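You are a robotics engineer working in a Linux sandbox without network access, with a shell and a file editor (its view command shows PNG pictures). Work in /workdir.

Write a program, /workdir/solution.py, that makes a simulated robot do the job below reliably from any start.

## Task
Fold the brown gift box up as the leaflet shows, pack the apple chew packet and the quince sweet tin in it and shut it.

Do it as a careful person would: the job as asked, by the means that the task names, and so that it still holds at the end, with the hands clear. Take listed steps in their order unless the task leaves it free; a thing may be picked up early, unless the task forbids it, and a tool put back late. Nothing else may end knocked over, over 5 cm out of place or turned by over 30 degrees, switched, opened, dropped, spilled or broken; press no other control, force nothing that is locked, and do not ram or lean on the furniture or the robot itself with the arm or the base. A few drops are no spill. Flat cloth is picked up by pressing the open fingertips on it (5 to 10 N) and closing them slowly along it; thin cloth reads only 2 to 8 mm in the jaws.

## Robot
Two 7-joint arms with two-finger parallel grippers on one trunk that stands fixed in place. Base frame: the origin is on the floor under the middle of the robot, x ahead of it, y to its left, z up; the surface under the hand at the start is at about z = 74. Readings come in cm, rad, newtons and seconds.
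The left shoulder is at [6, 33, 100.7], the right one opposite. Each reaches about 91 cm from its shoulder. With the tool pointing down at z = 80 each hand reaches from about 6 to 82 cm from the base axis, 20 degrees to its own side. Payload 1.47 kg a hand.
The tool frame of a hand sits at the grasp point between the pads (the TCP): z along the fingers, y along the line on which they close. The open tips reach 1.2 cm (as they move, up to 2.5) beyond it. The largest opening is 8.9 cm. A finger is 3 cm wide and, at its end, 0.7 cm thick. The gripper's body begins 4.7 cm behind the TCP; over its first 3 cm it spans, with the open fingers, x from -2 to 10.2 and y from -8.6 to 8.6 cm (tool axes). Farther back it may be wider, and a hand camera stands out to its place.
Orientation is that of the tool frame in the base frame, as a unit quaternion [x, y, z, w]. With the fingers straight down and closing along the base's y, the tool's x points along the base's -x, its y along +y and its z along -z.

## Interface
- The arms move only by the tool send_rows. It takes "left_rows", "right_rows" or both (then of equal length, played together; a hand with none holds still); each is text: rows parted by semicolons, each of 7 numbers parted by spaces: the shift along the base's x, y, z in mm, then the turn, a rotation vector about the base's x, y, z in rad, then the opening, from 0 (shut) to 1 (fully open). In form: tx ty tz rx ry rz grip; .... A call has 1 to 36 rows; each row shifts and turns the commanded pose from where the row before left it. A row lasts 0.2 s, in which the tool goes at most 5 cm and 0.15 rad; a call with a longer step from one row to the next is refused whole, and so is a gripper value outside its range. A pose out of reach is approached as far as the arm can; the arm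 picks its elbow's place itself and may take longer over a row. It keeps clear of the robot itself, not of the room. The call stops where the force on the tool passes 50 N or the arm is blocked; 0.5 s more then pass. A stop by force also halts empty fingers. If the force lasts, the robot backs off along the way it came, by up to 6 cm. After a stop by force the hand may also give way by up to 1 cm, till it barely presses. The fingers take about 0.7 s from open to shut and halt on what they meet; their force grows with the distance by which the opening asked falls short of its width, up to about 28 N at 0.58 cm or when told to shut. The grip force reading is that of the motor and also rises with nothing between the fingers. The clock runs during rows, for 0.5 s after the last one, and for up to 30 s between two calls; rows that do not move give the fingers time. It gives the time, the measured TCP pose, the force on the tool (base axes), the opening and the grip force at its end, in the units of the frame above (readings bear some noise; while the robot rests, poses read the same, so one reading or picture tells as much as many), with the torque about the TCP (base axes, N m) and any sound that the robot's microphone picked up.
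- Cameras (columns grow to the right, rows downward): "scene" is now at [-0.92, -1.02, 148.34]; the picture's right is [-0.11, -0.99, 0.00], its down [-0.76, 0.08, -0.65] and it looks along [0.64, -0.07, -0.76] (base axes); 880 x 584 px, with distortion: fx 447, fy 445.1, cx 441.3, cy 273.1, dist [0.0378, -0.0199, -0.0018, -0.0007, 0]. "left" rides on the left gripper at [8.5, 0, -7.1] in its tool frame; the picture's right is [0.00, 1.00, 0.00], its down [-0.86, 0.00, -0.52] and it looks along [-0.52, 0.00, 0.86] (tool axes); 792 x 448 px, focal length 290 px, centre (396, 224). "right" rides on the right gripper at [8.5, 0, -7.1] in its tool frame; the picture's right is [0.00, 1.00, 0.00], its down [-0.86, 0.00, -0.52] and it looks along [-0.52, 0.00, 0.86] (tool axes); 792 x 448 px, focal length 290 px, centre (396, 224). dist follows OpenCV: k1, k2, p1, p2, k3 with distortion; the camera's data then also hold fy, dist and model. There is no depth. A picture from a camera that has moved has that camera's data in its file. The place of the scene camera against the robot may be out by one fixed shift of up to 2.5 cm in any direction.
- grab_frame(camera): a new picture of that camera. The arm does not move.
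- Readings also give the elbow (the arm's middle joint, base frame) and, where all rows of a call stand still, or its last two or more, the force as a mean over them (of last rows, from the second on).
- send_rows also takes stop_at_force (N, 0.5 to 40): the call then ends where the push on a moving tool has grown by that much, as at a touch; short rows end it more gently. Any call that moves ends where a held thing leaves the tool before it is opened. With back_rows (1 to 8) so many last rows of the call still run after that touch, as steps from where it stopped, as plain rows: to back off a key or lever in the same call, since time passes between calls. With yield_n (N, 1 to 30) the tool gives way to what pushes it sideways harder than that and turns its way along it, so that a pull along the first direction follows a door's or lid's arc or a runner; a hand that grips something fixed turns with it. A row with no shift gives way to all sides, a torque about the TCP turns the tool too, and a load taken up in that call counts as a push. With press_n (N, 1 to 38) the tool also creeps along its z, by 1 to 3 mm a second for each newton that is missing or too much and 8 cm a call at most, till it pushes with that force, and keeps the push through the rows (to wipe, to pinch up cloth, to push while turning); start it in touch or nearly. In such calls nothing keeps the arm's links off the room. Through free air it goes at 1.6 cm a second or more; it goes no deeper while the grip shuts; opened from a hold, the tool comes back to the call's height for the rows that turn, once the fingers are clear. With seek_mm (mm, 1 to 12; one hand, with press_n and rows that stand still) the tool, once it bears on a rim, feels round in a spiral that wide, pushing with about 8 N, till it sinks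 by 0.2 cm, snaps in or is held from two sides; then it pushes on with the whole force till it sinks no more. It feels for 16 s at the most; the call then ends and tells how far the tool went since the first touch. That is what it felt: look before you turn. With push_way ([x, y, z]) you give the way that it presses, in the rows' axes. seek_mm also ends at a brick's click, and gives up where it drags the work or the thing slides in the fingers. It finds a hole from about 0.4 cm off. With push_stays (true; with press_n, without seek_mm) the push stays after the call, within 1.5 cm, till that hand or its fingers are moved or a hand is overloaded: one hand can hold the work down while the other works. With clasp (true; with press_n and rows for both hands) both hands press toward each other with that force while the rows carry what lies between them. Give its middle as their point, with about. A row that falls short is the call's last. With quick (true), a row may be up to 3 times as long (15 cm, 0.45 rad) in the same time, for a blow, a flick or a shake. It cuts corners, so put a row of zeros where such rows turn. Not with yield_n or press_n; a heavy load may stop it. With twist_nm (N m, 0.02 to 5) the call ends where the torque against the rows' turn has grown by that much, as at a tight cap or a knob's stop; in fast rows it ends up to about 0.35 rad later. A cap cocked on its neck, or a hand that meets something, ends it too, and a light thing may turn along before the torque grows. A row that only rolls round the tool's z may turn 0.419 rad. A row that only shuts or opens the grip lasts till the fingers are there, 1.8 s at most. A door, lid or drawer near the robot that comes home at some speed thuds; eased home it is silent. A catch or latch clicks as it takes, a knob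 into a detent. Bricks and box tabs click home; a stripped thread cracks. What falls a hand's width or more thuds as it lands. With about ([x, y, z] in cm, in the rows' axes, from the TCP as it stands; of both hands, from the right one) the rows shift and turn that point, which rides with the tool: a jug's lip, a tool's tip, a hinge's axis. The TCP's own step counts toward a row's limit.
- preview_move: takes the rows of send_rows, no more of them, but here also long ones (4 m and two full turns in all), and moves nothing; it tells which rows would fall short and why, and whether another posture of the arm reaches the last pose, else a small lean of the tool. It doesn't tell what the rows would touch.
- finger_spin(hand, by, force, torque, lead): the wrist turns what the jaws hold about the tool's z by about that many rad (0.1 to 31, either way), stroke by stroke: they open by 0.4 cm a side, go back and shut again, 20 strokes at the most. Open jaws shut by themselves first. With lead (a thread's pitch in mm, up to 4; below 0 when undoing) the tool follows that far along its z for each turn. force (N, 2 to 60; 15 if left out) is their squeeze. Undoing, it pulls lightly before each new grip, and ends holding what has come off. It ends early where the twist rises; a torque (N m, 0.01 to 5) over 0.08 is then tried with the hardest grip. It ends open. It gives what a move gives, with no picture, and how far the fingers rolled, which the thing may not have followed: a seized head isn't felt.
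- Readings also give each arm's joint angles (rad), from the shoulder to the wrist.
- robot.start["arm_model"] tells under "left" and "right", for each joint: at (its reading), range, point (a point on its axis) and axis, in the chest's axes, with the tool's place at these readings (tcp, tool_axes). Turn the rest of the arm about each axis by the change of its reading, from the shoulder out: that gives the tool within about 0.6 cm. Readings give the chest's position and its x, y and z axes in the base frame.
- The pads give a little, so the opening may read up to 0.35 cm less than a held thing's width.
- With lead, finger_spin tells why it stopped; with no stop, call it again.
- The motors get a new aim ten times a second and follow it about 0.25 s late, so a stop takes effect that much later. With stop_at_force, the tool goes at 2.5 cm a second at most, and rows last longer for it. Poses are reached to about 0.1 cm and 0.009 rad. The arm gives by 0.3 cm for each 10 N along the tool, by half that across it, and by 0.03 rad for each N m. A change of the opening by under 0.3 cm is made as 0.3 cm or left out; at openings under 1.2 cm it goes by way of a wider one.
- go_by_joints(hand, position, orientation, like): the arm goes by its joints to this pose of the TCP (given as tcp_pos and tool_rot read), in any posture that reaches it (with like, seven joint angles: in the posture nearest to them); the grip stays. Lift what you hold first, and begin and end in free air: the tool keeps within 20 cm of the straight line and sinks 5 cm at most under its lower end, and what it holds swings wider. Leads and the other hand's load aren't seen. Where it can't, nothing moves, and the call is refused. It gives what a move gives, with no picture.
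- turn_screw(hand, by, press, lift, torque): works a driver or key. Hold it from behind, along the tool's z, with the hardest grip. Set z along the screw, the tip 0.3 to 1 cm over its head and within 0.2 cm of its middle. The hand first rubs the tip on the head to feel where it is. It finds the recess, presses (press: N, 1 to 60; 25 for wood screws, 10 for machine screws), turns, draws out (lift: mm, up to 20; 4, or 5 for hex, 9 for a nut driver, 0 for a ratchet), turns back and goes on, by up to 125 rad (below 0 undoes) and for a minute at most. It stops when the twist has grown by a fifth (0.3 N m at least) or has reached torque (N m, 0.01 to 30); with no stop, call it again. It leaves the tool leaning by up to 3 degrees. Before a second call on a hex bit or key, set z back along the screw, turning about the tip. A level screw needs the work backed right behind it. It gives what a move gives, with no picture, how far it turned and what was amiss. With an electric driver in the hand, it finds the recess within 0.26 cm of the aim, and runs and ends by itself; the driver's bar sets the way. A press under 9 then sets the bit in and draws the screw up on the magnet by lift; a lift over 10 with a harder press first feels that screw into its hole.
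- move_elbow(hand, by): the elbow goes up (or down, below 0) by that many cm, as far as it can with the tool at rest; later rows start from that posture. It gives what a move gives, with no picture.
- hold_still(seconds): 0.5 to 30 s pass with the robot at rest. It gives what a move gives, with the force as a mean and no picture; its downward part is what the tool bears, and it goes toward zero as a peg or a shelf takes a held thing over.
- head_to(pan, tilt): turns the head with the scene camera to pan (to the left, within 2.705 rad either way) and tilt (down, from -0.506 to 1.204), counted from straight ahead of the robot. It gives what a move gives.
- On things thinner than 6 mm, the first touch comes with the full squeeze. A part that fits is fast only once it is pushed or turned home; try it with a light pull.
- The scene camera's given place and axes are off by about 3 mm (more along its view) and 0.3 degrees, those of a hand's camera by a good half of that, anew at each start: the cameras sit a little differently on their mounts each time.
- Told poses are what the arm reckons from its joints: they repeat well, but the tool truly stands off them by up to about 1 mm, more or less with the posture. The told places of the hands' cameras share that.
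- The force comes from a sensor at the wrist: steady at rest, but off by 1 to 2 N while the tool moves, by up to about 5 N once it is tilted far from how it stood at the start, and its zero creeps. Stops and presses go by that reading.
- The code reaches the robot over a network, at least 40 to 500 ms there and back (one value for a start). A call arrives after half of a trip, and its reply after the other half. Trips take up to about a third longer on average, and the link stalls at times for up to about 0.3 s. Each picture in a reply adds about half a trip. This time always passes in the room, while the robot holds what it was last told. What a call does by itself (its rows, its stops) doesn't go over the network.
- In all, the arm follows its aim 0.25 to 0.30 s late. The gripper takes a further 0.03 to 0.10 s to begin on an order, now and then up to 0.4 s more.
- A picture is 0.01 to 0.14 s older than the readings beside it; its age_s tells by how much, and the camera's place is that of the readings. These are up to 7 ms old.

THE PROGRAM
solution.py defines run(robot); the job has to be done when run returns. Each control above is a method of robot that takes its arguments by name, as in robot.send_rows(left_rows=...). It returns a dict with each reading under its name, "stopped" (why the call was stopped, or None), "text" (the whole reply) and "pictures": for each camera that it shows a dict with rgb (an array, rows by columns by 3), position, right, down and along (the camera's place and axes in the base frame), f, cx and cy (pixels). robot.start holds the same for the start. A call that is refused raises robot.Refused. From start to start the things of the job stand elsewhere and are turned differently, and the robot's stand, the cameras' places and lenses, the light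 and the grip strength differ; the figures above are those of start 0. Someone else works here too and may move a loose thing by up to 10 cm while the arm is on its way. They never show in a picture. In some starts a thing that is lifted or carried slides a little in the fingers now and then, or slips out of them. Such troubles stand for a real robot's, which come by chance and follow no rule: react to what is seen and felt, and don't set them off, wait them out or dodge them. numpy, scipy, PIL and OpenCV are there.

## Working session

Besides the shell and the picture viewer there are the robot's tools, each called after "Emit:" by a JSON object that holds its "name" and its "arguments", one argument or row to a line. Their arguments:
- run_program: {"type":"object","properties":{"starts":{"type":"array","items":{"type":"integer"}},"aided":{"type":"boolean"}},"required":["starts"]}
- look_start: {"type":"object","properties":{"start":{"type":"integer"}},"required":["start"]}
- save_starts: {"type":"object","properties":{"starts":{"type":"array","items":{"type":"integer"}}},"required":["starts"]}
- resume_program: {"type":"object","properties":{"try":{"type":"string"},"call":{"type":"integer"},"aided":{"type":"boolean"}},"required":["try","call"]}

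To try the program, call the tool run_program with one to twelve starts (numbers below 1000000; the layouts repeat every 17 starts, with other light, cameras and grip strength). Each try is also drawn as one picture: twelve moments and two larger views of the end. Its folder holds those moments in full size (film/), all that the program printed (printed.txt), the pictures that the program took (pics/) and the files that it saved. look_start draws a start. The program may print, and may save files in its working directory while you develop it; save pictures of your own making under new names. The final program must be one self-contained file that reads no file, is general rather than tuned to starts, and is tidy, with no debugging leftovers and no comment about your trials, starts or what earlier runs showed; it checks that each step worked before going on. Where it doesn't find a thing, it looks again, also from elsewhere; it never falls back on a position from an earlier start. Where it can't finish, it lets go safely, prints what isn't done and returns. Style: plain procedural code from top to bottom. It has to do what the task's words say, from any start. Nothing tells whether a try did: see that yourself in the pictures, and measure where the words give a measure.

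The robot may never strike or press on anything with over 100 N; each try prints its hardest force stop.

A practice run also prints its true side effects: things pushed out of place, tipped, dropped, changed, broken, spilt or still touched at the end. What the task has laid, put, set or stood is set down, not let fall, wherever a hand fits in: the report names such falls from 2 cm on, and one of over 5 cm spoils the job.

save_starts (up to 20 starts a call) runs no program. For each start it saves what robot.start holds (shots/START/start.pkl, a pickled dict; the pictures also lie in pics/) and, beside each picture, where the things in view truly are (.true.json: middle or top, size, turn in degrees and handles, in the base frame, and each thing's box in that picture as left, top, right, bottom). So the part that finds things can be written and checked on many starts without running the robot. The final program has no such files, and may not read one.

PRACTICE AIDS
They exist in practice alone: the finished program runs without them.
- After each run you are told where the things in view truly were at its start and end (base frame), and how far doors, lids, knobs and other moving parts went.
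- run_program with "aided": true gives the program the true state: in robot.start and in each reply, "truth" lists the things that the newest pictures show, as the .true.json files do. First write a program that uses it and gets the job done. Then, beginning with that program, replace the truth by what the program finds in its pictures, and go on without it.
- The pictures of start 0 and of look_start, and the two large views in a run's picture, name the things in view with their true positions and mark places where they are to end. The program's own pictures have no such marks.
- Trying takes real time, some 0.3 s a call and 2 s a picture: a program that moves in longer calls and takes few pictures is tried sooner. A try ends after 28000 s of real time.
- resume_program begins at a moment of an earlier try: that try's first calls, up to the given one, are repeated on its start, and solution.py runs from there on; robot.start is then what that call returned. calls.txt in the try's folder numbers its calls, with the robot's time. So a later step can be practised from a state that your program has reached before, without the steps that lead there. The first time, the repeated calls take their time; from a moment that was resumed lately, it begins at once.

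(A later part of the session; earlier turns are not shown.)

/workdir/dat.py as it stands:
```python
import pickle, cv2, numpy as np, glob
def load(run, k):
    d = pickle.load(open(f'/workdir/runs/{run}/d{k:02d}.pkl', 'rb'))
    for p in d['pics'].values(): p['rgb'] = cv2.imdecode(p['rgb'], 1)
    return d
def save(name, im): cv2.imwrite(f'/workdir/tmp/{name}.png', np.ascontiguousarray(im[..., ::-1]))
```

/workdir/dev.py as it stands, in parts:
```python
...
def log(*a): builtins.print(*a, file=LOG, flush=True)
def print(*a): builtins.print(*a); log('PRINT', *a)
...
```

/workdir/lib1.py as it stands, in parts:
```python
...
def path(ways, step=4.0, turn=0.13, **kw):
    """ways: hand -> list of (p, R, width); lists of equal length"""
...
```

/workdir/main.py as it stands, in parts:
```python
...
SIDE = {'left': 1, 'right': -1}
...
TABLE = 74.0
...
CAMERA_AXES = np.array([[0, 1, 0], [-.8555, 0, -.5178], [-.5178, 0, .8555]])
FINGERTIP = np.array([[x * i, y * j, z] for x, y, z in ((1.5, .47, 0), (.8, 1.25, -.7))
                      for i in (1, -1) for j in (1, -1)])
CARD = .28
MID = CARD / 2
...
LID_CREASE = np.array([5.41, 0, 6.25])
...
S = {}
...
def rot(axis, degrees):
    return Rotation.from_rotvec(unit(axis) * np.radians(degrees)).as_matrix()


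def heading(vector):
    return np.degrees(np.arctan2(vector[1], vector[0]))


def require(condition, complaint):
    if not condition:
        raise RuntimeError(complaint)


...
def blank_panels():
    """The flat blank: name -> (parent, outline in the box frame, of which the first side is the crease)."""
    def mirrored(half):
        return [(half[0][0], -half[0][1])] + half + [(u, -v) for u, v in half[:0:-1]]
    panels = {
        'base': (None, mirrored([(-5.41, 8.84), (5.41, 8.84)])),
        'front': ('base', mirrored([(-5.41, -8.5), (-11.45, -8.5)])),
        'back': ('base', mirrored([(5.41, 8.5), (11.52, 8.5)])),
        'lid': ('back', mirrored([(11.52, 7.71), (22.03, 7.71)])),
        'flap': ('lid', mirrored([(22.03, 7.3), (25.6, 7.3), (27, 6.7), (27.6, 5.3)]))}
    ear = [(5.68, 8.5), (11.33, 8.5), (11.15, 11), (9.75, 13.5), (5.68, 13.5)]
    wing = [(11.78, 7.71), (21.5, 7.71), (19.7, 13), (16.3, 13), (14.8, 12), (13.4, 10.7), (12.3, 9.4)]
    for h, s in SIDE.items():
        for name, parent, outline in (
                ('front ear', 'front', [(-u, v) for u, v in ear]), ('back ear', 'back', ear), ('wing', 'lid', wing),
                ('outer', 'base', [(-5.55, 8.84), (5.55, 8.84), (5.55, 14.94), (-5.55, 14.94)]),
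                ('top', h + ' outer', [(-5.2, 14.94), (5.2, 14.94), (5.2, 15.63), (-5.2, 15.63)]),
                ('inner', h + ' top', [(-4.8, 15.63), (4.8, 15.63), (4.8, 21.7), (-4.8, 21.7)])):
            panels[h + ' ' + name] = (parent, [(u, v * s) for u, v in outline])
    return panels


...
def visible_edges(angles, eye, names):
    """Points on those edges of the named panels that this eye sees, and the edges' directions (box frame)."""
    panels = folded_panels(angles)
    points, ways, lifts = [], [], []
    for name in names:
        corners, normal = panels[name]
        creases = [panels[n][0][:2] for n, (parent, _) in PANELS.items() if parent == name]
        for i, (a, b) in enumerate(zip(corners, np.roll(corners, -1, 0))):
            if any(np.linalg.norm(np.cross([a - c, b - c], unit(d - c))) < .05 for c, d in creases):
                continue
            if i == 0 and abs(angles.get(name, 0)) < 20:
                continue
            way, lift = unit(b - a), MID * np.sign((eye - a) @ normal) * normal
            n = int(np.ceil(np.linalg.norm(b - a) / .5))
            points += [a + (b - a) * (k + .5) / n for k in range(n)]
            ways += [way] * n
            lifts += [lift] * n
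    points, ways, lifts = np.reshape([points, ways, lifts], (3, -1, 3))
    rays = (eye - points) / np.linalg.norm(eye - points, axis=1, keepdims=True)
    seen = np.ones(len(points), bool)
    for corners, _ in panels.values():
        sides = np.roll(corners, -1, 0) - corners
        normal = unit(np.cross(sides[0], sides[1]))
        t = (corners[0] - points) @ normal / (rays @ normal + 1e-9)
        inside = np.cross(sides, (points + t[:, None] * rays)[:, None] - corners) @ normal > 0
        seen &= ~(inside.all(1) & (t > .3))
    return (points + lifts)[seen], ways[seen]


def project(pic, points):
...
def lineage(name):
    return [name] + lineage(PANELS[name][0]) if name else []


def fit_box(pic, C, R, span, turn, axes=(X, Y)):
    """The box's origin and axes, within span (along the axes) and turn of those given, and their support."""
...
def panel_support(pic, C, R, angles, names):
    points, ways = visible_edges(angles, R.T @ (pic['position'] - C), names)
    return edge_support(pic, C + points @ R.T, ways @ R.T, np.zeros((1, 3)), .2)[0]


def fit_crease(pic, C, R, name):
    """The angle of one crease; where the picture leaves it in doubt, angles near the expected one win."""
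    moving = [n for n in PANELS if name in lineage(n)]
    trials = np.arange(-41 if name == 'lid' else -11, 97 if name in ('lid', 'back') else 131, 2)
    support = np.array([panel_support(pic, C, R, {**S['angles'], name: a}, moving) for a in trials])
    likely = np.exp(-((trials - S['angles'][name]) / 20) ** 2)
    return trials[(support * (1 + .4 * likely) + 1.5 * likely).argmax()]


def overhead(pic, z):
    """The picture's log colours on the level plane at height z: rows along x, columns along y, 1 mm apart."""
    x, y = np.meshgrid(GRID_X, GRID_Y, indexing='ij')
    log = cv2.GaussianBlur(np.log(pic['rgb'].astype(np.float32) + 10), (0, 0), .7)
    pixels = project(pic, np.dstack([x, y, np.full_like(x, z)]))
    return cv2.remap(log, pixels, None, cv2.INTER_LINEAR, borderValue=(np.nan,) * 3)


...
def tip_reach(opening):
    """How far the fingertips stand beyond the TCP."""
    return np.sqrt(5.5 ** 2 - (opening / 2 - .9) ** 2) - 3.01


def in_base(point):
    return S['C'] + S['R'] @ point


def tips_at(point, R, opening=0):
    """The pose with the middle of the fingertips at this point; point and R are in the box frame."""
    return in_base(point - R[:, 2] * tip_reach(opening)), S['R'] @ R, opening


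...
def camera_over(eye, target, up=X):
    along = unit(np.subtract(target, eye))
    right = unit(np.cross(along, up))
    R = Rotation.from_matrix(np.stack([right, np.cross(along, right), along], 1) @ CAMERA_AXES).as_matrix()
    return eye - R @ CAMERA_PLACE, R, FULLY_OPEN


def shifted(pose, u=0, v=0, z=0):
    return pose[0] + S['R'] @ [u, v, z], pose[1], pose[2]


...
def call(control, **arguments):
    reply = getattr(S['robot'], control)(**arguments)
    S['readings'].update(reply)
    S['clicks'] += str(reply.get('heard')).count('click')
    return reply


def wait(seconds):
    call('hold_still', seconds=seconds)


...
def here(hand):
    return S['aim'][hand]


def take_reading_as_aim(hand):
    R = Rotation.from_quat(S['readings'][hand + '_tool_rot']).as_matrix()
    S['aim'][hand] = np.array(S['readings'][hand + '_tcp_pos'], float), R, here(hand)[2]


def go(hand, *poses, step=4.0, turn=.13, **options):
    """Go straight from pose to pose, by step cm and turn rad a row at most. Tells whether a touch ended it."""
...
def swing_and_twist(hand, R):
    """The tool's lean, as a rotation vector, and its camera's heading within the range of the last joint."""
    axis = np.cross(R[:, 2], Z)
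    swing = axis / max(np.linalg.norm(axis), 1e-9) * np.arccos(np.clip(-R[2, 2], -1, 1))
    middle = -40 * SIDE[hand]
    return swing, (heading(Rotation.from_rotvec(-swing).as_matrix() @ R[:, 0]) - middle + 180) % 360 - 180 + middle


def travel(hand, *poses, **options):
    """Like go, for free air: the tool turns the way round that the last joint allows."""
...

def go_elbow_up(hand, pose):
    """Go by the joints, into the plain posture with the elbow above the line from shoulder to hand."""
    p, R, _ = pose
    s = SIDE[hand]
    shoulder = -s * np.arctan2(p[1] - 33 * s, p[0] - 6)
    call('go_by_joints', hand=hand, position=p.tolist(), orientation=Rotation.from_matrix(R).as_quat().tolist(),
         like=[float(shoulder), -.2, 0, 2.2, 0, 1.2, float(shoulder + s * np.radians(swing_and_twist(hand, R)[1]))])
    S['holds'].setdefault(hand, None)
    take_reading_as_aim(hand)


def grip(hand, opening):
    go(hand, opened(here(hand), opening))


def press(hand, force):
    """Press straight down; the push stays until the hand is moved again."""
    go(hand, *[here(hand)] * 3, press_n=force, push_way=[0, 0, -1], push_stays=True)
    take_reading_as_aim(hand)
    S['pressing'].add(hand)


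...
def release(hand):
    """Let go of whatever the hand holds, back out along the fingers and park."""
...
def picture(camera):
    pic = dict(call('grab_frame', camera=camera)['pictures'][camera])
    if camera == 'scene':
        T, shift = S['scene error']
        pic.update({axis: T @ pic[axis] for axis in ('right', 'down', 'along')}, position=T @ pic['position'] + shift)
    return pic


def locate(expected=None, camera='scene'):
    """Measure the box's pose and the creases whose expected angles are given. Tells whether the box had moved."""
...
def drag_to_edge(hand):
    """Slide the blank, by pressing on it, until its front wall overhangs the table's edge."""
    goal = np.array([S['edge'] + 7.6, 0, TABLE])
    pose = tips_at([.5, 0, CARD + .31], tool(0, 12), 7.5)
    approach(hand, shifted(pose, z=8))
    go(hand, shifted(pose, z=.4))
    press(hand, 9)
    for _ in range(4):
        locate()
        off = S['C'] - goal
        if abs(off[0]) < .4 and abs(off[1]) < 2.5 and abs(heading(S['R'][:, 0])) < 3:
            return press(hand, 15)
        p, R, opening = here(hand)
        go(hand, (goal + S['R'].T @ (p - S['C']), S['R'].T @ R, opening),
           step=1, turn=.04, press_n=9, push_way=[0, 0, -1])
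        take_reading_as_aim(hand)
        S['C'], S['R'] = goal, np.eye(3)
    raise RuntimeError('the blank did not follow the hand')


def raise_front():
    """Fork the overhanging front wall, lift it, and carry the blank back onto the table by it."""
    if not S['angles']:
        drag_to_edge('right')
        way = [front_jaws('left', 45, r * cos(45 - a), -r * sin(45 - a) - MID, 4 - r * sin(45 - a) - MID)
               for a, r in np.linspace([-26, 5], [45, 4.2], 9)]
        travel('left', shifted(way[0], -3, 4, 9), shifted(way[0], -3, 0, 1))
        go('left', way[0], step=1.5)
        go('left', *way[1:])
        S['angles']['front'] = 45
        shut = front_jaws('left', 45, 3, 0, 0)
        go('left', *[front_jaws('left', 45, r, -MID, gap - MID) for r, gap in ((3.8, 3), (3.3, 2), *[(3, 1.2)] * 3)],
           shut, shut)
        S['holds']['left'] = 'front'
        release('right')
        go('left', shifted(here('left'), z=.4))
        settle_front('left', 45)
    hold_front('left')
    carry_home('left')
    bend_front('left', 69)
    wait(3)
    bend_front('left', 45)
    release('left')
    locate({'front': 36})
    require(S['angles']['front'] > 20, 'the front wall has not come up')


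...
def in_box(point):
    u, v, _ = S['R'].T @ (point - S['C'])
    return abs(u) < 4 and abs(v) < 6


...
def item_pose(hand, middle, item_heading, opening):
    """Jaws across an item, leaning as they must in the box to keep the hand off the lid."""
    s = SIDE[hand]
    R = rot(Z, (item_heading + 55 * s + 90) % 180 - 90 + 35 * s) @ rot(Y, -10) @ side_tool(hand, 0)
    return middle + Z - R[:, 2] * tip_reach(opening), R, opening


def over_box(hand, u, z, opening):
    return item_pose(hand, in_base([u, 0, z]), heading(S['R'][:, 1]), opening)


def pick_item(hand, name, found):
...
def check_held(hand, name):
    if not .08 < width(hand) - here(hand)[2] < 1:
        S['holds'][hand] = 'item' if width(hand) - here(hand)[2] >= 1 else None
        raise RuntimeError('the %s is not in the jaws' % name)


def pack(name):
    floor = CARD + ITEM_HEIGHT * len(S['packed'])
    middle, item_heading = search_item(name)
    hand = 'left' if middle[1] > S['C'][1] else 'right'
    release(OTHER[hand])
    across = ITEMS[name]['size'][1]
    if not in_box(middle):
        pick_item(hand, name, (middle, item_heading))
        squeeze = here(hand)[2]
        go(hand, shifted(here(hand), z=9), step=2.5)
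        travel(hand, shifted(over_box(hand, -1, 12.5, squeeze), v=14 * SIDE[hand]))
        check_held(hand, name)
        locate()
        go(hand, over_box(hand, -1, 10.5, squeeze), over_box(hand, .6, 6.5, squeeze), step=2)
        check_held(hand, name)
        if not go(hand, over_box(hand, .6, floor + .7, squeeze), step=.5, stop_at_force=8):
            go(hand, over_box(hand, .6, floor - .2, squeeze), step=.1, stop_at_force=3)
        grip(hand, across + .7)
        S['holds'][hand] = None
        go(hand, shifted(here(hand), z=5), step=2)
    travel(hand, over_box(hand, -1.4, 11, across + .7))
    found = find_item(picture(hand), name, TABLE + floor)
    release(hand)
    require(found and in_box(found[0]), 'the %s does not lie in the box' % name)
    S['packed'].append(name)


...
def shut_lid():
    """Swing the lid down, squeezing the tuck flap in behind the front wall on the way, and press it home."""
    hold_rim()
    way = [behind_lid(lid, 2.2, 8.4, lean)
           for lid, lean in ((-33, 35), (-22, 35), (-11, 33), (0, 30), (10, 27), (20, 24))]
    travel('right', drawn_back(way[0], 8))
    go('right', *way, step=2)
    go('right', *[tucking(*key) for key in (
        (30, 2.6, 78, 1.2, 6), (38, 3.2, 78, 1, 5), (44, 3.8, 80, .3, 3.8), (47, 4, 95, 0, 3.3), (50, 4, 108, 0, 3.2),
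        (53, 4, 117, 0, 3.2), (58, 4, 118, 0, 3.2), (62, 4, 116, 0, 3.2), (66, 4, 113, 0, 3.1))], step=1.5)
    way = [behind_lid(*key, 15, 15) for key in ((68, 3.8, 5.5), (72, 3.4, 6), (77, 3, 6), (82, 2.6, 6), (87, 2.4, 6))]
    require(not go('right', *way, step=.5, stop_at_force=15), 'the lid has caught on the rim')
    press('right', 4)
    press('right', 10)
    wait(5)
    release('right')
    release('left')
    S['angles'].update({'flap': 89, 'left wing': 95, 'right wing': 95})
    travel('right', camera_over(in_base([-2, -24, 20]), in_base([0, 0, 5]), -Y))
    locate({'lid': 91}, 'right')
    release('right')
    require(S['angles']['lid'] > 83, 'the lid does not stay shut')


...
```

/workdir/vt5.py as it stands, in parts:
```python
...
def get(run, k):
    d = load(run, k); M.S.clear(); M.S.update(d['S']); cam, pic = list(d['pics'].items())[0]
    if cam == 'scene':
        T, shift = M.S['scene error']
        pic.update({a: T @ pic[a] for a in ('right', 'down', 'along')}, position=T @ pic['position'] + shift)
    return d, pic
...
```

View /workdir/tmp/a.png

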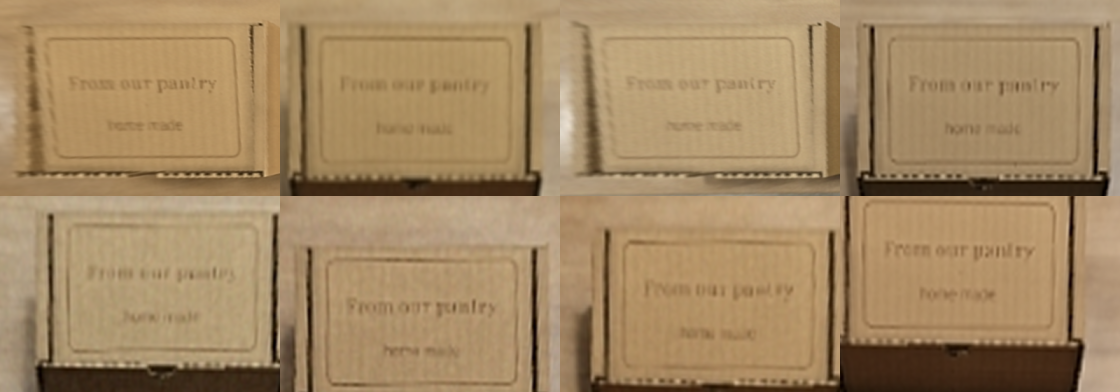

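```bash
cd /workdir && python - <<'EOF'
s = open('main.py').read()
s = s.replace("""        'flap': ('lid', mirrored([(22.03, 7.3),""", """        'printed frame': ('lid', mirrored([(12.6, 6.7), (21.2, 6.7)])),
        'flap': ('lid', mirrored([(22.03, 7.3),""")
s = s.replace("""        corners, normal = panels[name]
        creases =""", """        corners, normal = panels[name]
        if name == 'printed frame' and (eye - corners[0]) @ normal > 0:
            continue
        creases =""")
open('main.py', 'w').write(s)
EOF
cat > tmp/t.py <<'EOF'
import sys; sys.path.insert(0, '/workdir')
from vt5 import *
mv = [n for n in M.PANELS if 'lid' in M.lineage(n)]
for run in ('029_start101', '029_start105'):
    for k in (43, 44, 46, 47, 50, 53):
        d, pic = get(run, k); M.S['angles']['lid'] = 90; C, R, q = M.fit_box(pic, M.S['C'], M.S['R'], 1.8, 4); A = M.S['angles']
        print(run[-3:], list(d['pics'])[0][0], '%.0f' % q, M.fit_crease(pic, C, R, 'lid'), ' '.join('%d:%.0f' % (a, M.panel_support(pic, C, R, dict(A, lid=a), mv)) for a in range(48, 97, 3)))
EOF
python tmp/t.py
```

```text
101 r 57 87 48:-1 51:-1 54:-1 57:-1 60:-1 63:-1 66:0 69:2 72:6 75:11 78:8 81:7 84:9 87:10 90:10 93:7 96:0
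101 s 90 43 48:14 51:7 54:10 57:21 60:26 63:17 66:6 69:6 72:9 75:10 78:7 81:5 84:5 87:6 90:11 93:16 96:10
101 r 59 87 48:0 51:0 54:0 57:0 60:0 63:0 66:1 69:2 72:5 75:10 78:8 81:7 84:10 87:12 90:12 93:9 96:2
101 s 86 43 48:13 51:9 54:10 57:22 60:26 63:16 66:7 69:6 72:9 75:11 78:7 81:6 84:5 87:6 90:12 93:17 96:11
101 s 89 43 48:12 51:10 54:11 57:21 60:26 63:16 66:7 69:7 72:11 75:12 78:8 81:6 84:7 87:8 90:13 93:19 96:12
101 s 86 43 48:12 51:10 54:11 57:22 60:26 63:16 66:6 69:6 72:11 75:12 78:8 81:6 84:7 87:8 90:14 93:19 96:12
105 r 61 77 48:-0 51:0 54:1 57:0 60:-0 63:-1 66:-1 69:1 72:4 75:10 78:8 81:7 84:8 87:9 90:9 93:3 96:-3
105 s 83 61 48:12 51:8 54:9 57:19 60:28 63:18 66:8 69:6 72:8 75:8 78:5 81:4 84:5 87:7 90:12 93:19 96:11
105 r 61 87 48:0 51:-0 54:0 57:1 60:1 63:1 66:-0 69:1 72:5 75:10 78:7 81:7 84:8 87:10 90:8 93:2 96:-4
105 s 83 61 48:11 51:7 54:8 57:18 60:26 63:19 66:9 69:5 72:6 75:6 78:5 81:3 84:4 87:6 90:9 93:17 96:10
105 s 83 61 48:12 51:7 54:6 57:16 60:26 63:21 66:9 69:5 72:7 75:6 78:5 81:2 84:3 87:5 90:9 93:16 96:10
105 s 84 61 48:14 51:7 54:8 57:18 60:27 63:20 66:8 69:4 72:7 75:7 78:5 81:4 84:4 87:5 90:10 93:16 96:9
```

```bash
cd /workdir && for k in 101 105 112; do echo == $k; grep -E 'LIMIT|REACH|HEARD|PRINT' runs/029_start$k/log.txt | cut -c1-140 | head -12;  awk '/STEP raising the front/,/STEP raising the back/' runs/029_start$k/log.txt | grep '^\. .* l p' | sed -e 's/<[a-z_<]* / /' -e 's/F\[[^]]*\]//' | cut -c1-130 | sed -n '1,4p;8,11p'; done; grep -i -E 'limit|q\[' runs/027_start7/log.txt | head -8 | cut -c1-150
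```

```text
== 101
LIMIT travel<raise_front left [ 3.06 -1.21 -2.16  2.75  0.42 -1.55 -2.  ]
LIMIT raise_front left [ 3.01 -1.18 -2.19  2.7   0.38 -1.45 -2.03]
LIMIT settle_front<raise_front left [ 2.96 -1.08 -2.09  2.73  0.47 -1.4  -2.05]
HEARD 158 click, click
HEARD 192 click, click
PRINT While shutting the lid: the lid does not stay shut.
PRINT While shutting the lid: the lid does not stay shut.
PRINT While shutting the lid: the lid does not stay shut.
PRINT While shutting the lid: the lid does not stay shut.
PRINT While shutting the lid: the lid does not stay shut.
PRINT Not done: shutting the lid.
. 25 74s travel l p[34.8  4.6 75.7]  w4.05 g0 q[ 3.1 -1.2 -2.2  2.8  0.4 -1.6 -2. ] | 48.2,-0.6,-1
. 26 75s raise_front l p[37.8  4.6 74.9]  w4.05 g0 q[ 3.  -1.2 -2.2  2.7  0.4 -1.4 -2. ] | 48.2,-0.6,-1
. 27 78s raise_front l p[39.2  4.5 80. ]  w4.13 g2 q[ 2.9 -1.  -2.   2.8  0.6 -1.3 -2.1] | 48.3,-0.6,-2 f=39
. 28 80s raise_front l p[38.9  4.5 78.2]  w0.32 g25 q[ 2.9 -1.1 -2.1  2.7  0.5 -1.4 -2.1] | 48.3,-0.6,-2 f=44
. 37 97s carry_home l p[44.7  4.6 78.3]  w0.32 g25 q[ 2.9 -1.  -2.1  2.6  0.5 -1.2 -2.1] | 54.2,-0.3,-1 f=43
. 38 100s bend_front l p[46.6  4.6 79.5]  w0.32 g25 q[ 2.8 -0.6 -2.   2.4  1.2 -0.4 -2.4] | 54.2,-0.2,0 f=67
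. 40 106s bend_front l p[44.5  4.7 78.2]  w0.32 g25 q[ 2.9 -1.  -2.1  2.6  0.5 -1.2 -2.1] | 54.2,-0.1,0 f=43
. 41 108s grip l p[44.6  4.7 78.3]  w3.40 g0 q[ 2.9 -1.  -2.1  2.6  0.5 -1.2 -2.1] | 54.2,-0.1,0 f=36
== 105
HEARD 157 click, click
HEARD 181 click, click
PRINT While shutting the lid: the lid does not stay shut.
PRINT While shutting the lid: the lid does not stay shut.
PRINT While shutting the lid: the lid does not stay shut.
PRINT While shutting the lid: the lid does not stay shut.
PRINT While shutting the lid: the lid does not stay shut.
PRINT Not done: shutting the lid.
. 24 69s travel l p[39.6  4.9 75.8]  w3.96 g0 q[ 1.4  0.8 -0.7  2.8 -0.  -1.1 -0.6] | 52.9,0.2,1
. 25 70s raise_front l p[42.6  4.8 74.8]  w3.96 g0 q[ 1.4  0.8 -0.7  2.7 -0.1 -1.1 -0.6] | 52.9,0.2,1
. 26 73s raise_front l p[43.9  4.8 79.9]  w4.03 g2 q[ 1.4  0.6 -0.8  2.7 -0.2 -0.9 -0.6] | 53.0,0.2,0 f=41
. 27 75s raise_front l p[43.7  4.8 78.1]  w0.33 g25 q[ 1.4  0.7 -0.7  2.7 -0.2 -1.  -0.6] | 53.2,0.2,0 f=44
. 36 91s carry_home l p[44.7  4.6 78.2]  w0.33 g25 q[ 1.4  0.7 -0.7  2.7 -0.2 -1.  -0.6] | 54.2,0.0,0 f=43
. 37 93s bend_front l p[46.7  4.6 79.5]  w0.33 g25 q[ 0.7  0.4 -0.4  2.4 -1.3 -0.4  0.1] | 54.3,0.0,0 f=67
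. 39 98s bend_front l p[44.7  4.6 78.1]  w0.26 g25 q[ 1.3  0.7 -0.7  2.7 -0.2 -1.  -0.7] | 54.2,-0.2,0 f=44
. 40 100s grip l p[44.7  4.6 78.1]  w3.40 g0 q[ 1.3  0.7 -0.7  2.7 -0.2 -1.  -0.7] | 54.2,-0.2,0 f=36
== 112
HEARD 158 click, click
HEARD 180 click, click
PRINT While packing the apple chew packet: the apple chew packet is not in the jaws.
PRINT While packing the apple chew packet: the apple chew packet is not in the jaws.
PRINT While packing the apple chew packet: the apple chew packet is not in the jaws.
PRINT While packing the apple chew packet: the apple chew packet is not in the jaws.
PRINT While packing the apple chew packet: the apple chew packet is not in the jaws.
PRINT Not done: packing the apple chew packet, packing the quince sweet tin, shutting the lid.
. 25 78s travel l p[34.5  4.6 75.7]  w3.99 g0 q[ 1.7  0.9 -0.7  2.9  0.1 -1.1 -0.4] | 48.0,-0.1,0
. 26 80s raise_front l p[37.6  4.6 74.9]  w3.99 g0 q[ 1.6  0.9 -0.7  2.8 -0.  -1.1 -0.4] | 48.0,-0.1,0
. 27 83s raise_front l p[38.9  4.6 79.9]  w4.07 g2 q[ 1.7  0.7 -0.9  2.9 -0.1 -1.  -0.5] | 48.1,0.0,0 f=40
. 28 85s raise_front l p[38.7  4.6 78.2]  w0.32 g26 q[ 1.7  0.8 -0.8  2.8 -0.1 -1.  -0.5] | 48.2,0.0,0 f=44
. 37 105s carry_home l p[44.7  4.6 78.3]  w0.32 g25 q[ 1.5  0.8 -0.9  2.7 -0.2 -1.  -0.5] | 54.2,0.1,0 f=43
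. 38 107s bend_front l p[46.7  4.7 79.6]  w0.32 g25 q[ 0.9  0.4 -0.6  2.3 -1.4 -0.5  0.2] | 54.2,0.0,-1 f=66
. 40 113s bend_front l p[44.6  4.6 78.2]  w0.27 g25 q[ 1.4  0.8 -0.8  2.7 -0.2 -1.  -0.6] | 54.0,-0.1,-1 f=44
. 41 115s grip l p[44.6  4.6 78.2]  w3.40 g0 q[ 1.4  0.8 -0.8  2.7 -0.2 -1.  -0.6] | 54.1,-0.1,-1 f=36
```

```bash
cd /workdir && for k in 105 112; do echo == $k; grep '^LOC' runs/029_start$k/log.txt | python -c "
import sys,re
for l in sys.stdin:
    m=re.match(r'LOC (d\d+) (\S+) was (\S+) fit (\S+) q(\d+) far q(\d+) (\{.*\}) \| (\S+)',l)
    try:
        f=[float(x) for x in m[4].split(',')]; t=[float(x) for x in m[8].split(',')]
        print(m[1], m[2].split('<')[0][:9], '%.1f,%.1f,%.0f'%tuple(a-b for a,b in zip(f,t)), 'q'+m[5], m[6] if m[6]!=m[5] else '', m[7].replace(chr(39),'').replace(' ','') if len(m[7])>2 else '', end='; ')
    except Exception: pass
" | cut -c1-1500; echo; done
```

```text
== 105
d7 approach 0.0,0.2,-0 q143  ; d8 drag_to_e 0.0,0.2,-0 q120  ; d9 drag_to_e -0.2,0.2,-1 q144  ; d10 drag_to_e -0.2,0.3,-1 q144  ; d11 raise_fro 0.0,0.1,-0 q147  {f:33}; d12 search_bo 0.0,0.1,-0 q150  ; d13 approach -0.0,0.1,-0 q112  ; d14 raise_bac -0.0,0.2,-0 q134  {b:45,f:25}; d15 hold_fron 0.0,0.2,-0 q136  {f:25}; d16 approach 0.0,0.1,-0 q130  ; d17 crease_fr -0.0,0.2,0 q131  {f:75}; d18 approach -0.0,0.1,0 q127  ; d19 crease_ba -0.1,0.2,-0 q102  {b:85,f:75}; d20 fold_ears -0.0,0.1,-0 q130  {b:81,f:71,rfe:81,rbe:79}; d21 approach 0.1,0.1,-0 q136  ; d22 fold_ears -0.4,0.1,-1 q117  {b:79,f:73,lfe:77,lbe:77}; d23 hold_fron 0.0,0.1,0 q133  {f:69}; d24 approach 0.2,0.1,0 q98  ; d25 fold_wing -0.1,0.0,-1 q85  ; d26 fold_wing -0.0,0.0,-1 q93  {rw:97}; d27 approach -0.1,0.0,-1 q66  ; d28 fold_wing -0.0,0.3,1 q84  ; d29 fold_wing -0.2,0.3,-0 q85  {lw:95}; d30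 fold_tuck -0.0,0.1,0 q124  {l:-23,f:73}; d31 search_bo -0.0,0.1,0 q124  ; d34 pack -0.0,0.1,0 q111  ; d36 search_bo -0.1,0.2,-0 q108  ; d39 pack -0.1,0.2,-1 q103  ; d41 search_bo 0.1,0.2,-0 q108  ; d42 approach 0.1,0.2,0 q114  ; d43 shut_lid 0.1,-0.0,0 q55  {l:77}; d44 search_bo 0.0,0.4,0 q77  ; d45 approach 0.0,0.4,1 q81  ; d46 shut_lid 0.1,-0.1,-0 q55  {l:75}; d47 search_bo 0.1,0.4,0 q79  ; d48 approach 0.0,0.4,0 q83  ; d49 shut_lid 0.0,-0.0,-0 q56  {l:77}; d50 search_bo 0.0,0.3,1 q78  ; d51 approach -0.0,0.4,0 q82  ; d52 shut_lid 0.0,-0.0,0 q57  {l:75}; d53 search_bo 0.0,0.4,1 q81  ; d54 approach -0.1,0.4,0 q84  ; d55 shut_

== 112
d7 approach -0.1,-0.0,-1 q102  ; d8 drag_to_e 0.0,-0.1,-1 q85  ; d9 drag_to_e -0.3,-0.1,-1 q103  ; d10 drag_to_e -0.3,0.0,0 q106  ; d11 raise_fro -0.1,-0.0,0 q95  {f:33}; d12 search_bo -0.2,-0.0,-0 q95  ; d13 approach -0.2,0.0,-0 q69  ; d14 raise_bac -0.1,-0.0,-1 q100  {b:45,f:25}; d15 hold_fron -0.2,-0.1,-1 q103  {f:25}; d16 approach -0.1,-0.1,-1 q94  ; d17 crease_fr -0.2,-0.1,-0 q98  {f:75}; d18 approach -0.2,-0.1,-0 q96  ; d19 crease_ba -0.2,-0.0,-0 q95  {b:85,f:75}; d20 fold_ears -0.2,0.0,-0 q113  {b:81,f:71,rfe:79,rbe:79}; d21 approach -0.2,-0.1,-1 q119  ; d22 fold_ears -0.5,-0.1,-1 q94  {b:81,f:73,lfe:73,lbe:77}; d23 hold_fron -0.4,-0.0,0 q120  {f:71}; d24 approach -0.6,0.1,1 q94  ; d25 fold_wing -0.3,-0.2,-0 q78  ; d26 fold_wing -0.4,-0.3,-0 q80  {rw:97}; d27 approach -0.1,-0.3,-2 q50  ; d28 fold_wing -0.1,0.2,-0 q74  ; d29 fold_wing -0.2,0.1,1 q71  {lw:95}; d30 fold_tuck -0.4,-0.0,-1 q112  {l:-25,f:75}; d31 search_bo -0.5,-0.0,-0 q113  ; d34 search_bo -0.4,-0.1,-1 q111  ; d37 search_bo -0.4,-0.0,-1 q112  ; d40 search_bo -0.5,-0.0,-0 q113  ; d43 search_bo -0.4,-0.0,-0 q113  ; 
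```

```bash
cd /workdir && python - <<'EOF'
s = open('main.py').read()
s = s.replace("""        'printed frame': ('lid', mirrored([(12.6, 6.7), (21.2, 6.7)])),
""", "")
s = s.replace("""        if name == 'printed frame' and (eye - corners[0]) @ normal > 0:
            continue
""", "")
open('main.py', 'w').write(s)
EOF
cat > tmp/t.py <<'EOF'
import sys; sys.path.insert(0, '/workdir')
from vt5 import *
np.set_printoptions(precision=0, suppress=True, linewidth=250)
def prof(pic, C, R):
    u, v = np.meshgrid(np.arange(-6, 5.7, .1), np.arange(-5.5, 5.6, .2), indexing='ij')
    px = M.project(pic, C + np.dstack([u, v, np.full_like(u, 6.4)]) @ R.T)
    shade = np.log(cv2.remap(pic['rgb'], px, None, cv2.INTER_CUBIC).mean((1, 2)))
    L = np.minimum(shade[:-8], shade[8:]) - shade[4:-4]; U = u[4:-4, 0]
    return ' '.join('%.1f:%.0f' % (U[i], L[i] * 1000) for i in range(1, len(L) - 1) if L[i] > .008 and L[i] >= L[i - 1] and L[i] >= L[i + 1])
for run in ('029_start101', '029_start105'):
    for k in (43, 44, 47, 41, 30):
        d, pic = get(run, k); C, R, q = M.fit_box(pic, M.S['C'], M.S['R'], 1.8, 4); print(run[-3:], k, prof(pic, C, R))
for s in (2, 7, 9, 14):
    n = len(glob.glob(f'/workdir/runs/027_start{s}/d*.pkl')); d = load(f'027_start{s}', n); t = d['truth']['brown gift box']; pic = d['pics']['scene']
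    M.S['angles'] = {n: 90 for n in M.PANELS if n != 'base'}
    C, R, q = M.fit_box(pic, np.array([*t['centre'][:2], 74]), M.rot(M.Z, t['yaw'] + 90), 3, 4); print(s, '%.0f' % q, prof(pic, C, R))
EOF
python tmp/t.py
```

```text
101 43 -5.3:517 -4.2:221 -2.0:44 1.0:47 1.2:19 4.3:216
101 44 -4.5:73 -2.2:32 0.9:65 4.3:216 5.1:59
101 47 -4.5:110 -2.2:40 0.9:57 4.2:178 5.1:50
101 41 -4.5:295 -1.7:26 1.7:405
101 30 0.3:247
105 43 -5.3:524 -4.2:176 -2.0:47 1.0:47 4.3:190
105 44 -4.6:183 -2.3:32 0.9:65 4.2:139 5.1:98
105 47 -4.6:132 -2.3:41 0.8:69 4.2:113 5.1:106
105 41 -5.5:242 -4.6:783 -3.8:77 -1.9:76 1.3:928 5.1:53
105 30 -5.3:43 -0.0:324
2 110 -4.4:190 -2.1:44 1.1:58 4.5:108
7 110 -4.3:253 -2.0:48 1.2:49 4.6:210
9 112 -4.4:108 -2.0:34 1.1:56 4.5:152
14 122 -4.4:120 -2.0:41 1.2:35 4.6:196
```

```bash
cd /workdir && python - <<'EOF'
s = open('main.py').read()
def rep(a, b):
    global s
    assert s.count(a) == 1, (s.count(a), a); s = s.replace(a, b)
rep('''def overhead(pic, z):''', '''def lid_is_shut(pic):
    """Whether the thin frame that is printed on the lid shows just where it does on a shut box."""
    u, v = np.meshgrid(np.arange(-5.3, 5.35, .1), np.arange(-5.5, 5.6, .2), indexing='ij')
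    pixels = project(pic, S['C'] + np.dstack([u, v, np.full_like(u, LID_CREASE[2] + MID)]) @ S['R'].T)
    shade = np.log(cv2.remap(pic['rgb'], pixels, None, cv2.INTER_CUBIC).mean((1, 2)) + 1)
    line = np.minimum(shade[:-8], shade[8:]) - shade[4:-4]
    return min(line[:11].max(), line[-11:].max()) > .03


def overhead(pic, z):''')
rep('''def go_elbow_up(hand, pose):
    """Go by the joints, into the plain posture with the elbow above the line from shoulder to hand."""
    p, R, _ = pose
    s = SIDE[hand]
    shoulder = -s * np.arctan2(p[1] - 33 * s, p[0] - 6)
    call('go_by_joints', hand=hand, position=p.tolist(), orientation=Rotation.from_matrix(R).as_quat().tolist(),
         like=[float(shoulder), -.2, 0, 2.2, 0, 1.2, float(shoulder + s * np.radians(swing_and_twist(hand, R)[1]))])
''', '''def go_elbow_up(hand, pose, like=None):
    """Go by the joints, by default into the plain posture with the elbow over the line from shoulder to hand."""
    p, R, _ = pose
    s = SIDE[hand]
    shoulder = -s * np.arctan2(p[1] - 33 * s, p[0] - 6)
    plain = [float(shoulder), -.2, 0, 2.2, 0, 1.2, float(shoulder + s * np.radians(swing_and_twist(hand, R)[1]))]
    call('go_by_joints', hand=hand, position=p.tolist(), orientation=Rotation.from_matrix(R).as_quat().tolist(),
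         like=like or plain)
''')
rep('''    goal = np.array([S['edge'] + 7.6, 0, TABLE])
    pose = tips_at([.5, 0, CARD + .31]''', '''    pose = tips_at([.5, 0, CARD + .31]''')
rep('''        off = S['C'] - goal
        if abs(off[0]) < .4 and abs(off[1]) < 2.5 and abs(heading(S['R'][:, 0])) < 3:
            return press(hand, 15)
        p, R, opening = here(hand)
        go(hand, (goal + S['R'].T @ (p - S['C']), S['R'].T @ R, opening),
           step=1, turn=.04, press_n=9, push_way=[0, 0, -1])
        take_reading_as_aim(hand)
        S['C'], S['R'] = goal, np.eye(3)
''', '''        shift = [S['edge'] + 7.6, 3.6, TABLE] - in_base(3.6 * Y)
        if abs(shift[0]) < .4 and abs(shift[1]) < 2.5:
            return press(hand, 15)
        p, R, opening = here(hand)
        go(hand, (p + shift, S['R'].T @ R, opening), step=1, turn=.04, press_n=9, push_way=[0, 0, -1])
        take_reading_as_aim(hand)
        S['C'], S['R'] = S['C'] + .8 * shift, rot(Z, .6 * heading(S['R'][:, 0]))
''')
rep('''        travel('left', shifted(way[0], -3, 4, 9), shifted(way[0], -3, 0, 1))
        go('left', way[0], step=1.5)
''', '''        go_elbow_up('left', shifted(way[0], -3, 4, 10), like=WRIST_BENT_UP)
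        go('left', shifted(way[0], -3, 0, 1))
        go('left', way[0], step=1.5)
''')
rep('''FINGERTIP = np''', '''WRIST_BENT_UP = [1.4, .6, -.7, 2.8, 0, -1, -.6]
FINGERTIP = np''')
rep("return middle + Z - R[:, 2] * tip_reach(opening), R, opening", "return middle + .7 * Z - R[:, 2] * tip_reach(opening), R, opening")
rep('''    if not in_box(middle):
        pick_item(hand, name, (middle, item_heading))
        squeeze = here(hand)[2]
        go(hand, shifted(here(hand), z=9), step=2.5)
        travel(hand, shifted(over_box(hand, -1, 12.5, squeeze), v=14 * SIDE[hand]))
        check_held(hand, name)
        locate()
        go(hand, over_box(hand, -1, 10.5, squeeze), over_box(hand, .6, 6.5, squeeze), step=2)
        check_held(hand, name)
        if not go(hand, over_box(hand, .6, floor + .7, squeeze), step=.5, stop_at_force=8):
            go(hand, over_box(hand, .6, floor - .2, squeeze), step=.1, stop_at_force=3)
        grip(hand, across + .7)
        S['holds'][hand] = None
        go(hand, shifted(here(hand), z=5), step=2)
    travel(hand, over_box(hand, -1.4, 11, across + .7))
''', '''    if not in_box(middle):
        pick_item(hand, name, (middle, item_heading))
        set_in_box(hand, name, floor)
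    travel(hand, over_box(hand, -1.4, 11.3, across + .7))
''')
rep('''def pack(name):
''', '''def set_in_box(hand, name, floor):
    """Carry the item low to the box's side, lift it over the wall, and let go once it is borne."""
    squeeze = here(hand)[2]
    travel(hand, over_box(hand, -1, 3, squeeze, 22))
    check_held(hand, name)
    locate()
    way = [over_box(hand, u, z, squeeze, out) for u, out, z in ((-1, 21, 5), (-1, 14, 12.8), (-1, 0, 10.8), (.4, 0, 7.5))]
    go(hand, *way, step=2.5)
    check_held(hand, name)
    if not go(hand, over_box(hand, .6, 6.5, squeeze), over_box(hand, .6, floor + .7, squeeze), step=.5, stop_at_force=8):
        go(hand, over_box(hand, .6, floor - .2, squeeze), step=.1, stop_at_force=3)
    if here(hand)[0][2] > over_box(hand, .6, floor + 1.8, squeeze)[0][2]:
        go(hand, *way[::-1], step=2.5)
        raise RuntimeError('the %s does not go into the box' % name)
    grip(hand, squeeze + .85)
    S['holds'][hand] = None
    go(hand, shifted(here(hand), z=5), step=2)


def pack(name):
''')
rep('''def over_box(hand, u, z, opening):
    return item_pose(hand, in_base([u, 0, z]), heading''', '''def over_box(hand, u, z, opening, out=0):
    return item_pose(hand, in_base([u, out * SIDE[hand], z]), heading''')
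rep('''    S['angles'].update({'flap': 89, 'left wing': 95, 'right wing': 95})
    travel('right', camera_over(in_base([-2, -24, 20]), in_base([0, 0, 5]), -Y))
    locate({'lid': 91}, 'right')
    release('right')
    require(S['angles']['lid'] > 83, 'the lid does not stay shut')
''', '''    S['angles'].update(lid=91, flap=89)
    wait(3)
    locate()
    require(lid_is_shut(picture('scene')), 'the lid does not stay shut')
''')
rep("trials = np.arange(-41 if name == 'lid' else -11, 97 if name in ('lid', 'back') else 131, 2)", "trials = np.arange(-41 if name == 'lid' else -11, 97 if name in ('lid', 'back') else 131, 2)")
open('main.py', 'w').write(s)
EOF
awk 'length>120{print FILENAME": "FNR}' main.py; grep -n "^def set_in_box" main.py
```

```text
main.py: 982
main.py: 985
976:def set_in_box(hand, name, floor):
```

```bash
cd /workdir && python - <<'EOF'
s = open('main.py').read()
def rep(a, b):
    global s
    assert s.count(a) == 1, (s.count(a), a); s = s.replace(a, b)
rep('''    way = [over_box(hand, u, z, squeeze, out) for u, out, z in ((-1, 21, 5), (-1, 14, 12.8), (-1, 0, 10.8), (.4, 0, 7.5))]
''', '''    way = [over_box(hand, u, z, squeeze, out)
           for u, out, z in ((-1, 21, 5), (-1, 14, 12.8), (-1, 0, 10.8), (.4, 0, 7.5))]
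''')
rep('''    if not go(hand, over_box(hand, .6, 6.5, squeeze), over_box(hand, .6, floor + .7, squeeze), step=.5, stop_at_force=8):
''', '''    if not go(hand, *[over_box(hand, .6, z, squeeze) for z in (6.5, floor + .7)], step=.5, stop_at_force=8):
''')
s = s.replace('go_elbow_up', 'go_by_joints')
open('main.py', 'w').write(s)
EOF
cat > rl.py <<'EOF'
# short digest of a dev log
import sys, re
for run in sys.argv[1:]:
    L = open(f'/workdir/runs/{run}/log.txt').read().splitlines(); print('==', run); E = []
    for l in L:
        if l.startswith(('PRINT', 'REACH', 'LIMIT')) or l.startswith('STOP') and 'left the tool' not in l and 'changed by' not in l: print(' ', l[:150])
        m = re.match(r'LOC (d\d+) (\S+) was (\S+) fit (\S+) q(\d+) far q(\d+) (\{.*\}) \| (-?[\d.]+,\S+)', l)
        if m:
            f = [float(x) for x in m[4].split(',')]; t = [float(x) for x in m[8].split(',')]; e = [a - b for a, b in zip(f, t)]; E.append(e + [int(m[5])])
            if max(abs(e[0]), abs(e[1])) > .55 or abs(e[2]) > 2.2 or int(m[5]) < 48 or int(m[6]) > 1.15 * int(m[5]): print('  odd', m[1], m[2][:24], '%.1f,%.1f,%.0f' % tuple(e), 'q', m[5], m[6])
    print('  heard', [(l.split()[1], l.count('click')) for l in L if l.startswith('HEARD')], 'steps', [int(l.split()[-2]) for l in L if l.startswith('STEP')])
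    import numpy as np
    if E: E = np.array(E); print('  err flat', E[:8, :3].mean(0).round(2), 'late', E[-12:, :3].mean(0).round(2), 'qmin', E[:, 3].min())
    print('  end', [l for l in L if l.startswith('LOC')][-1].split('|')[-1][:160])
EOF
cat main.py dev.py > solution.py; python -c "import runpy; runpy.run_path('main.py')"
```

```text
(no output)
```

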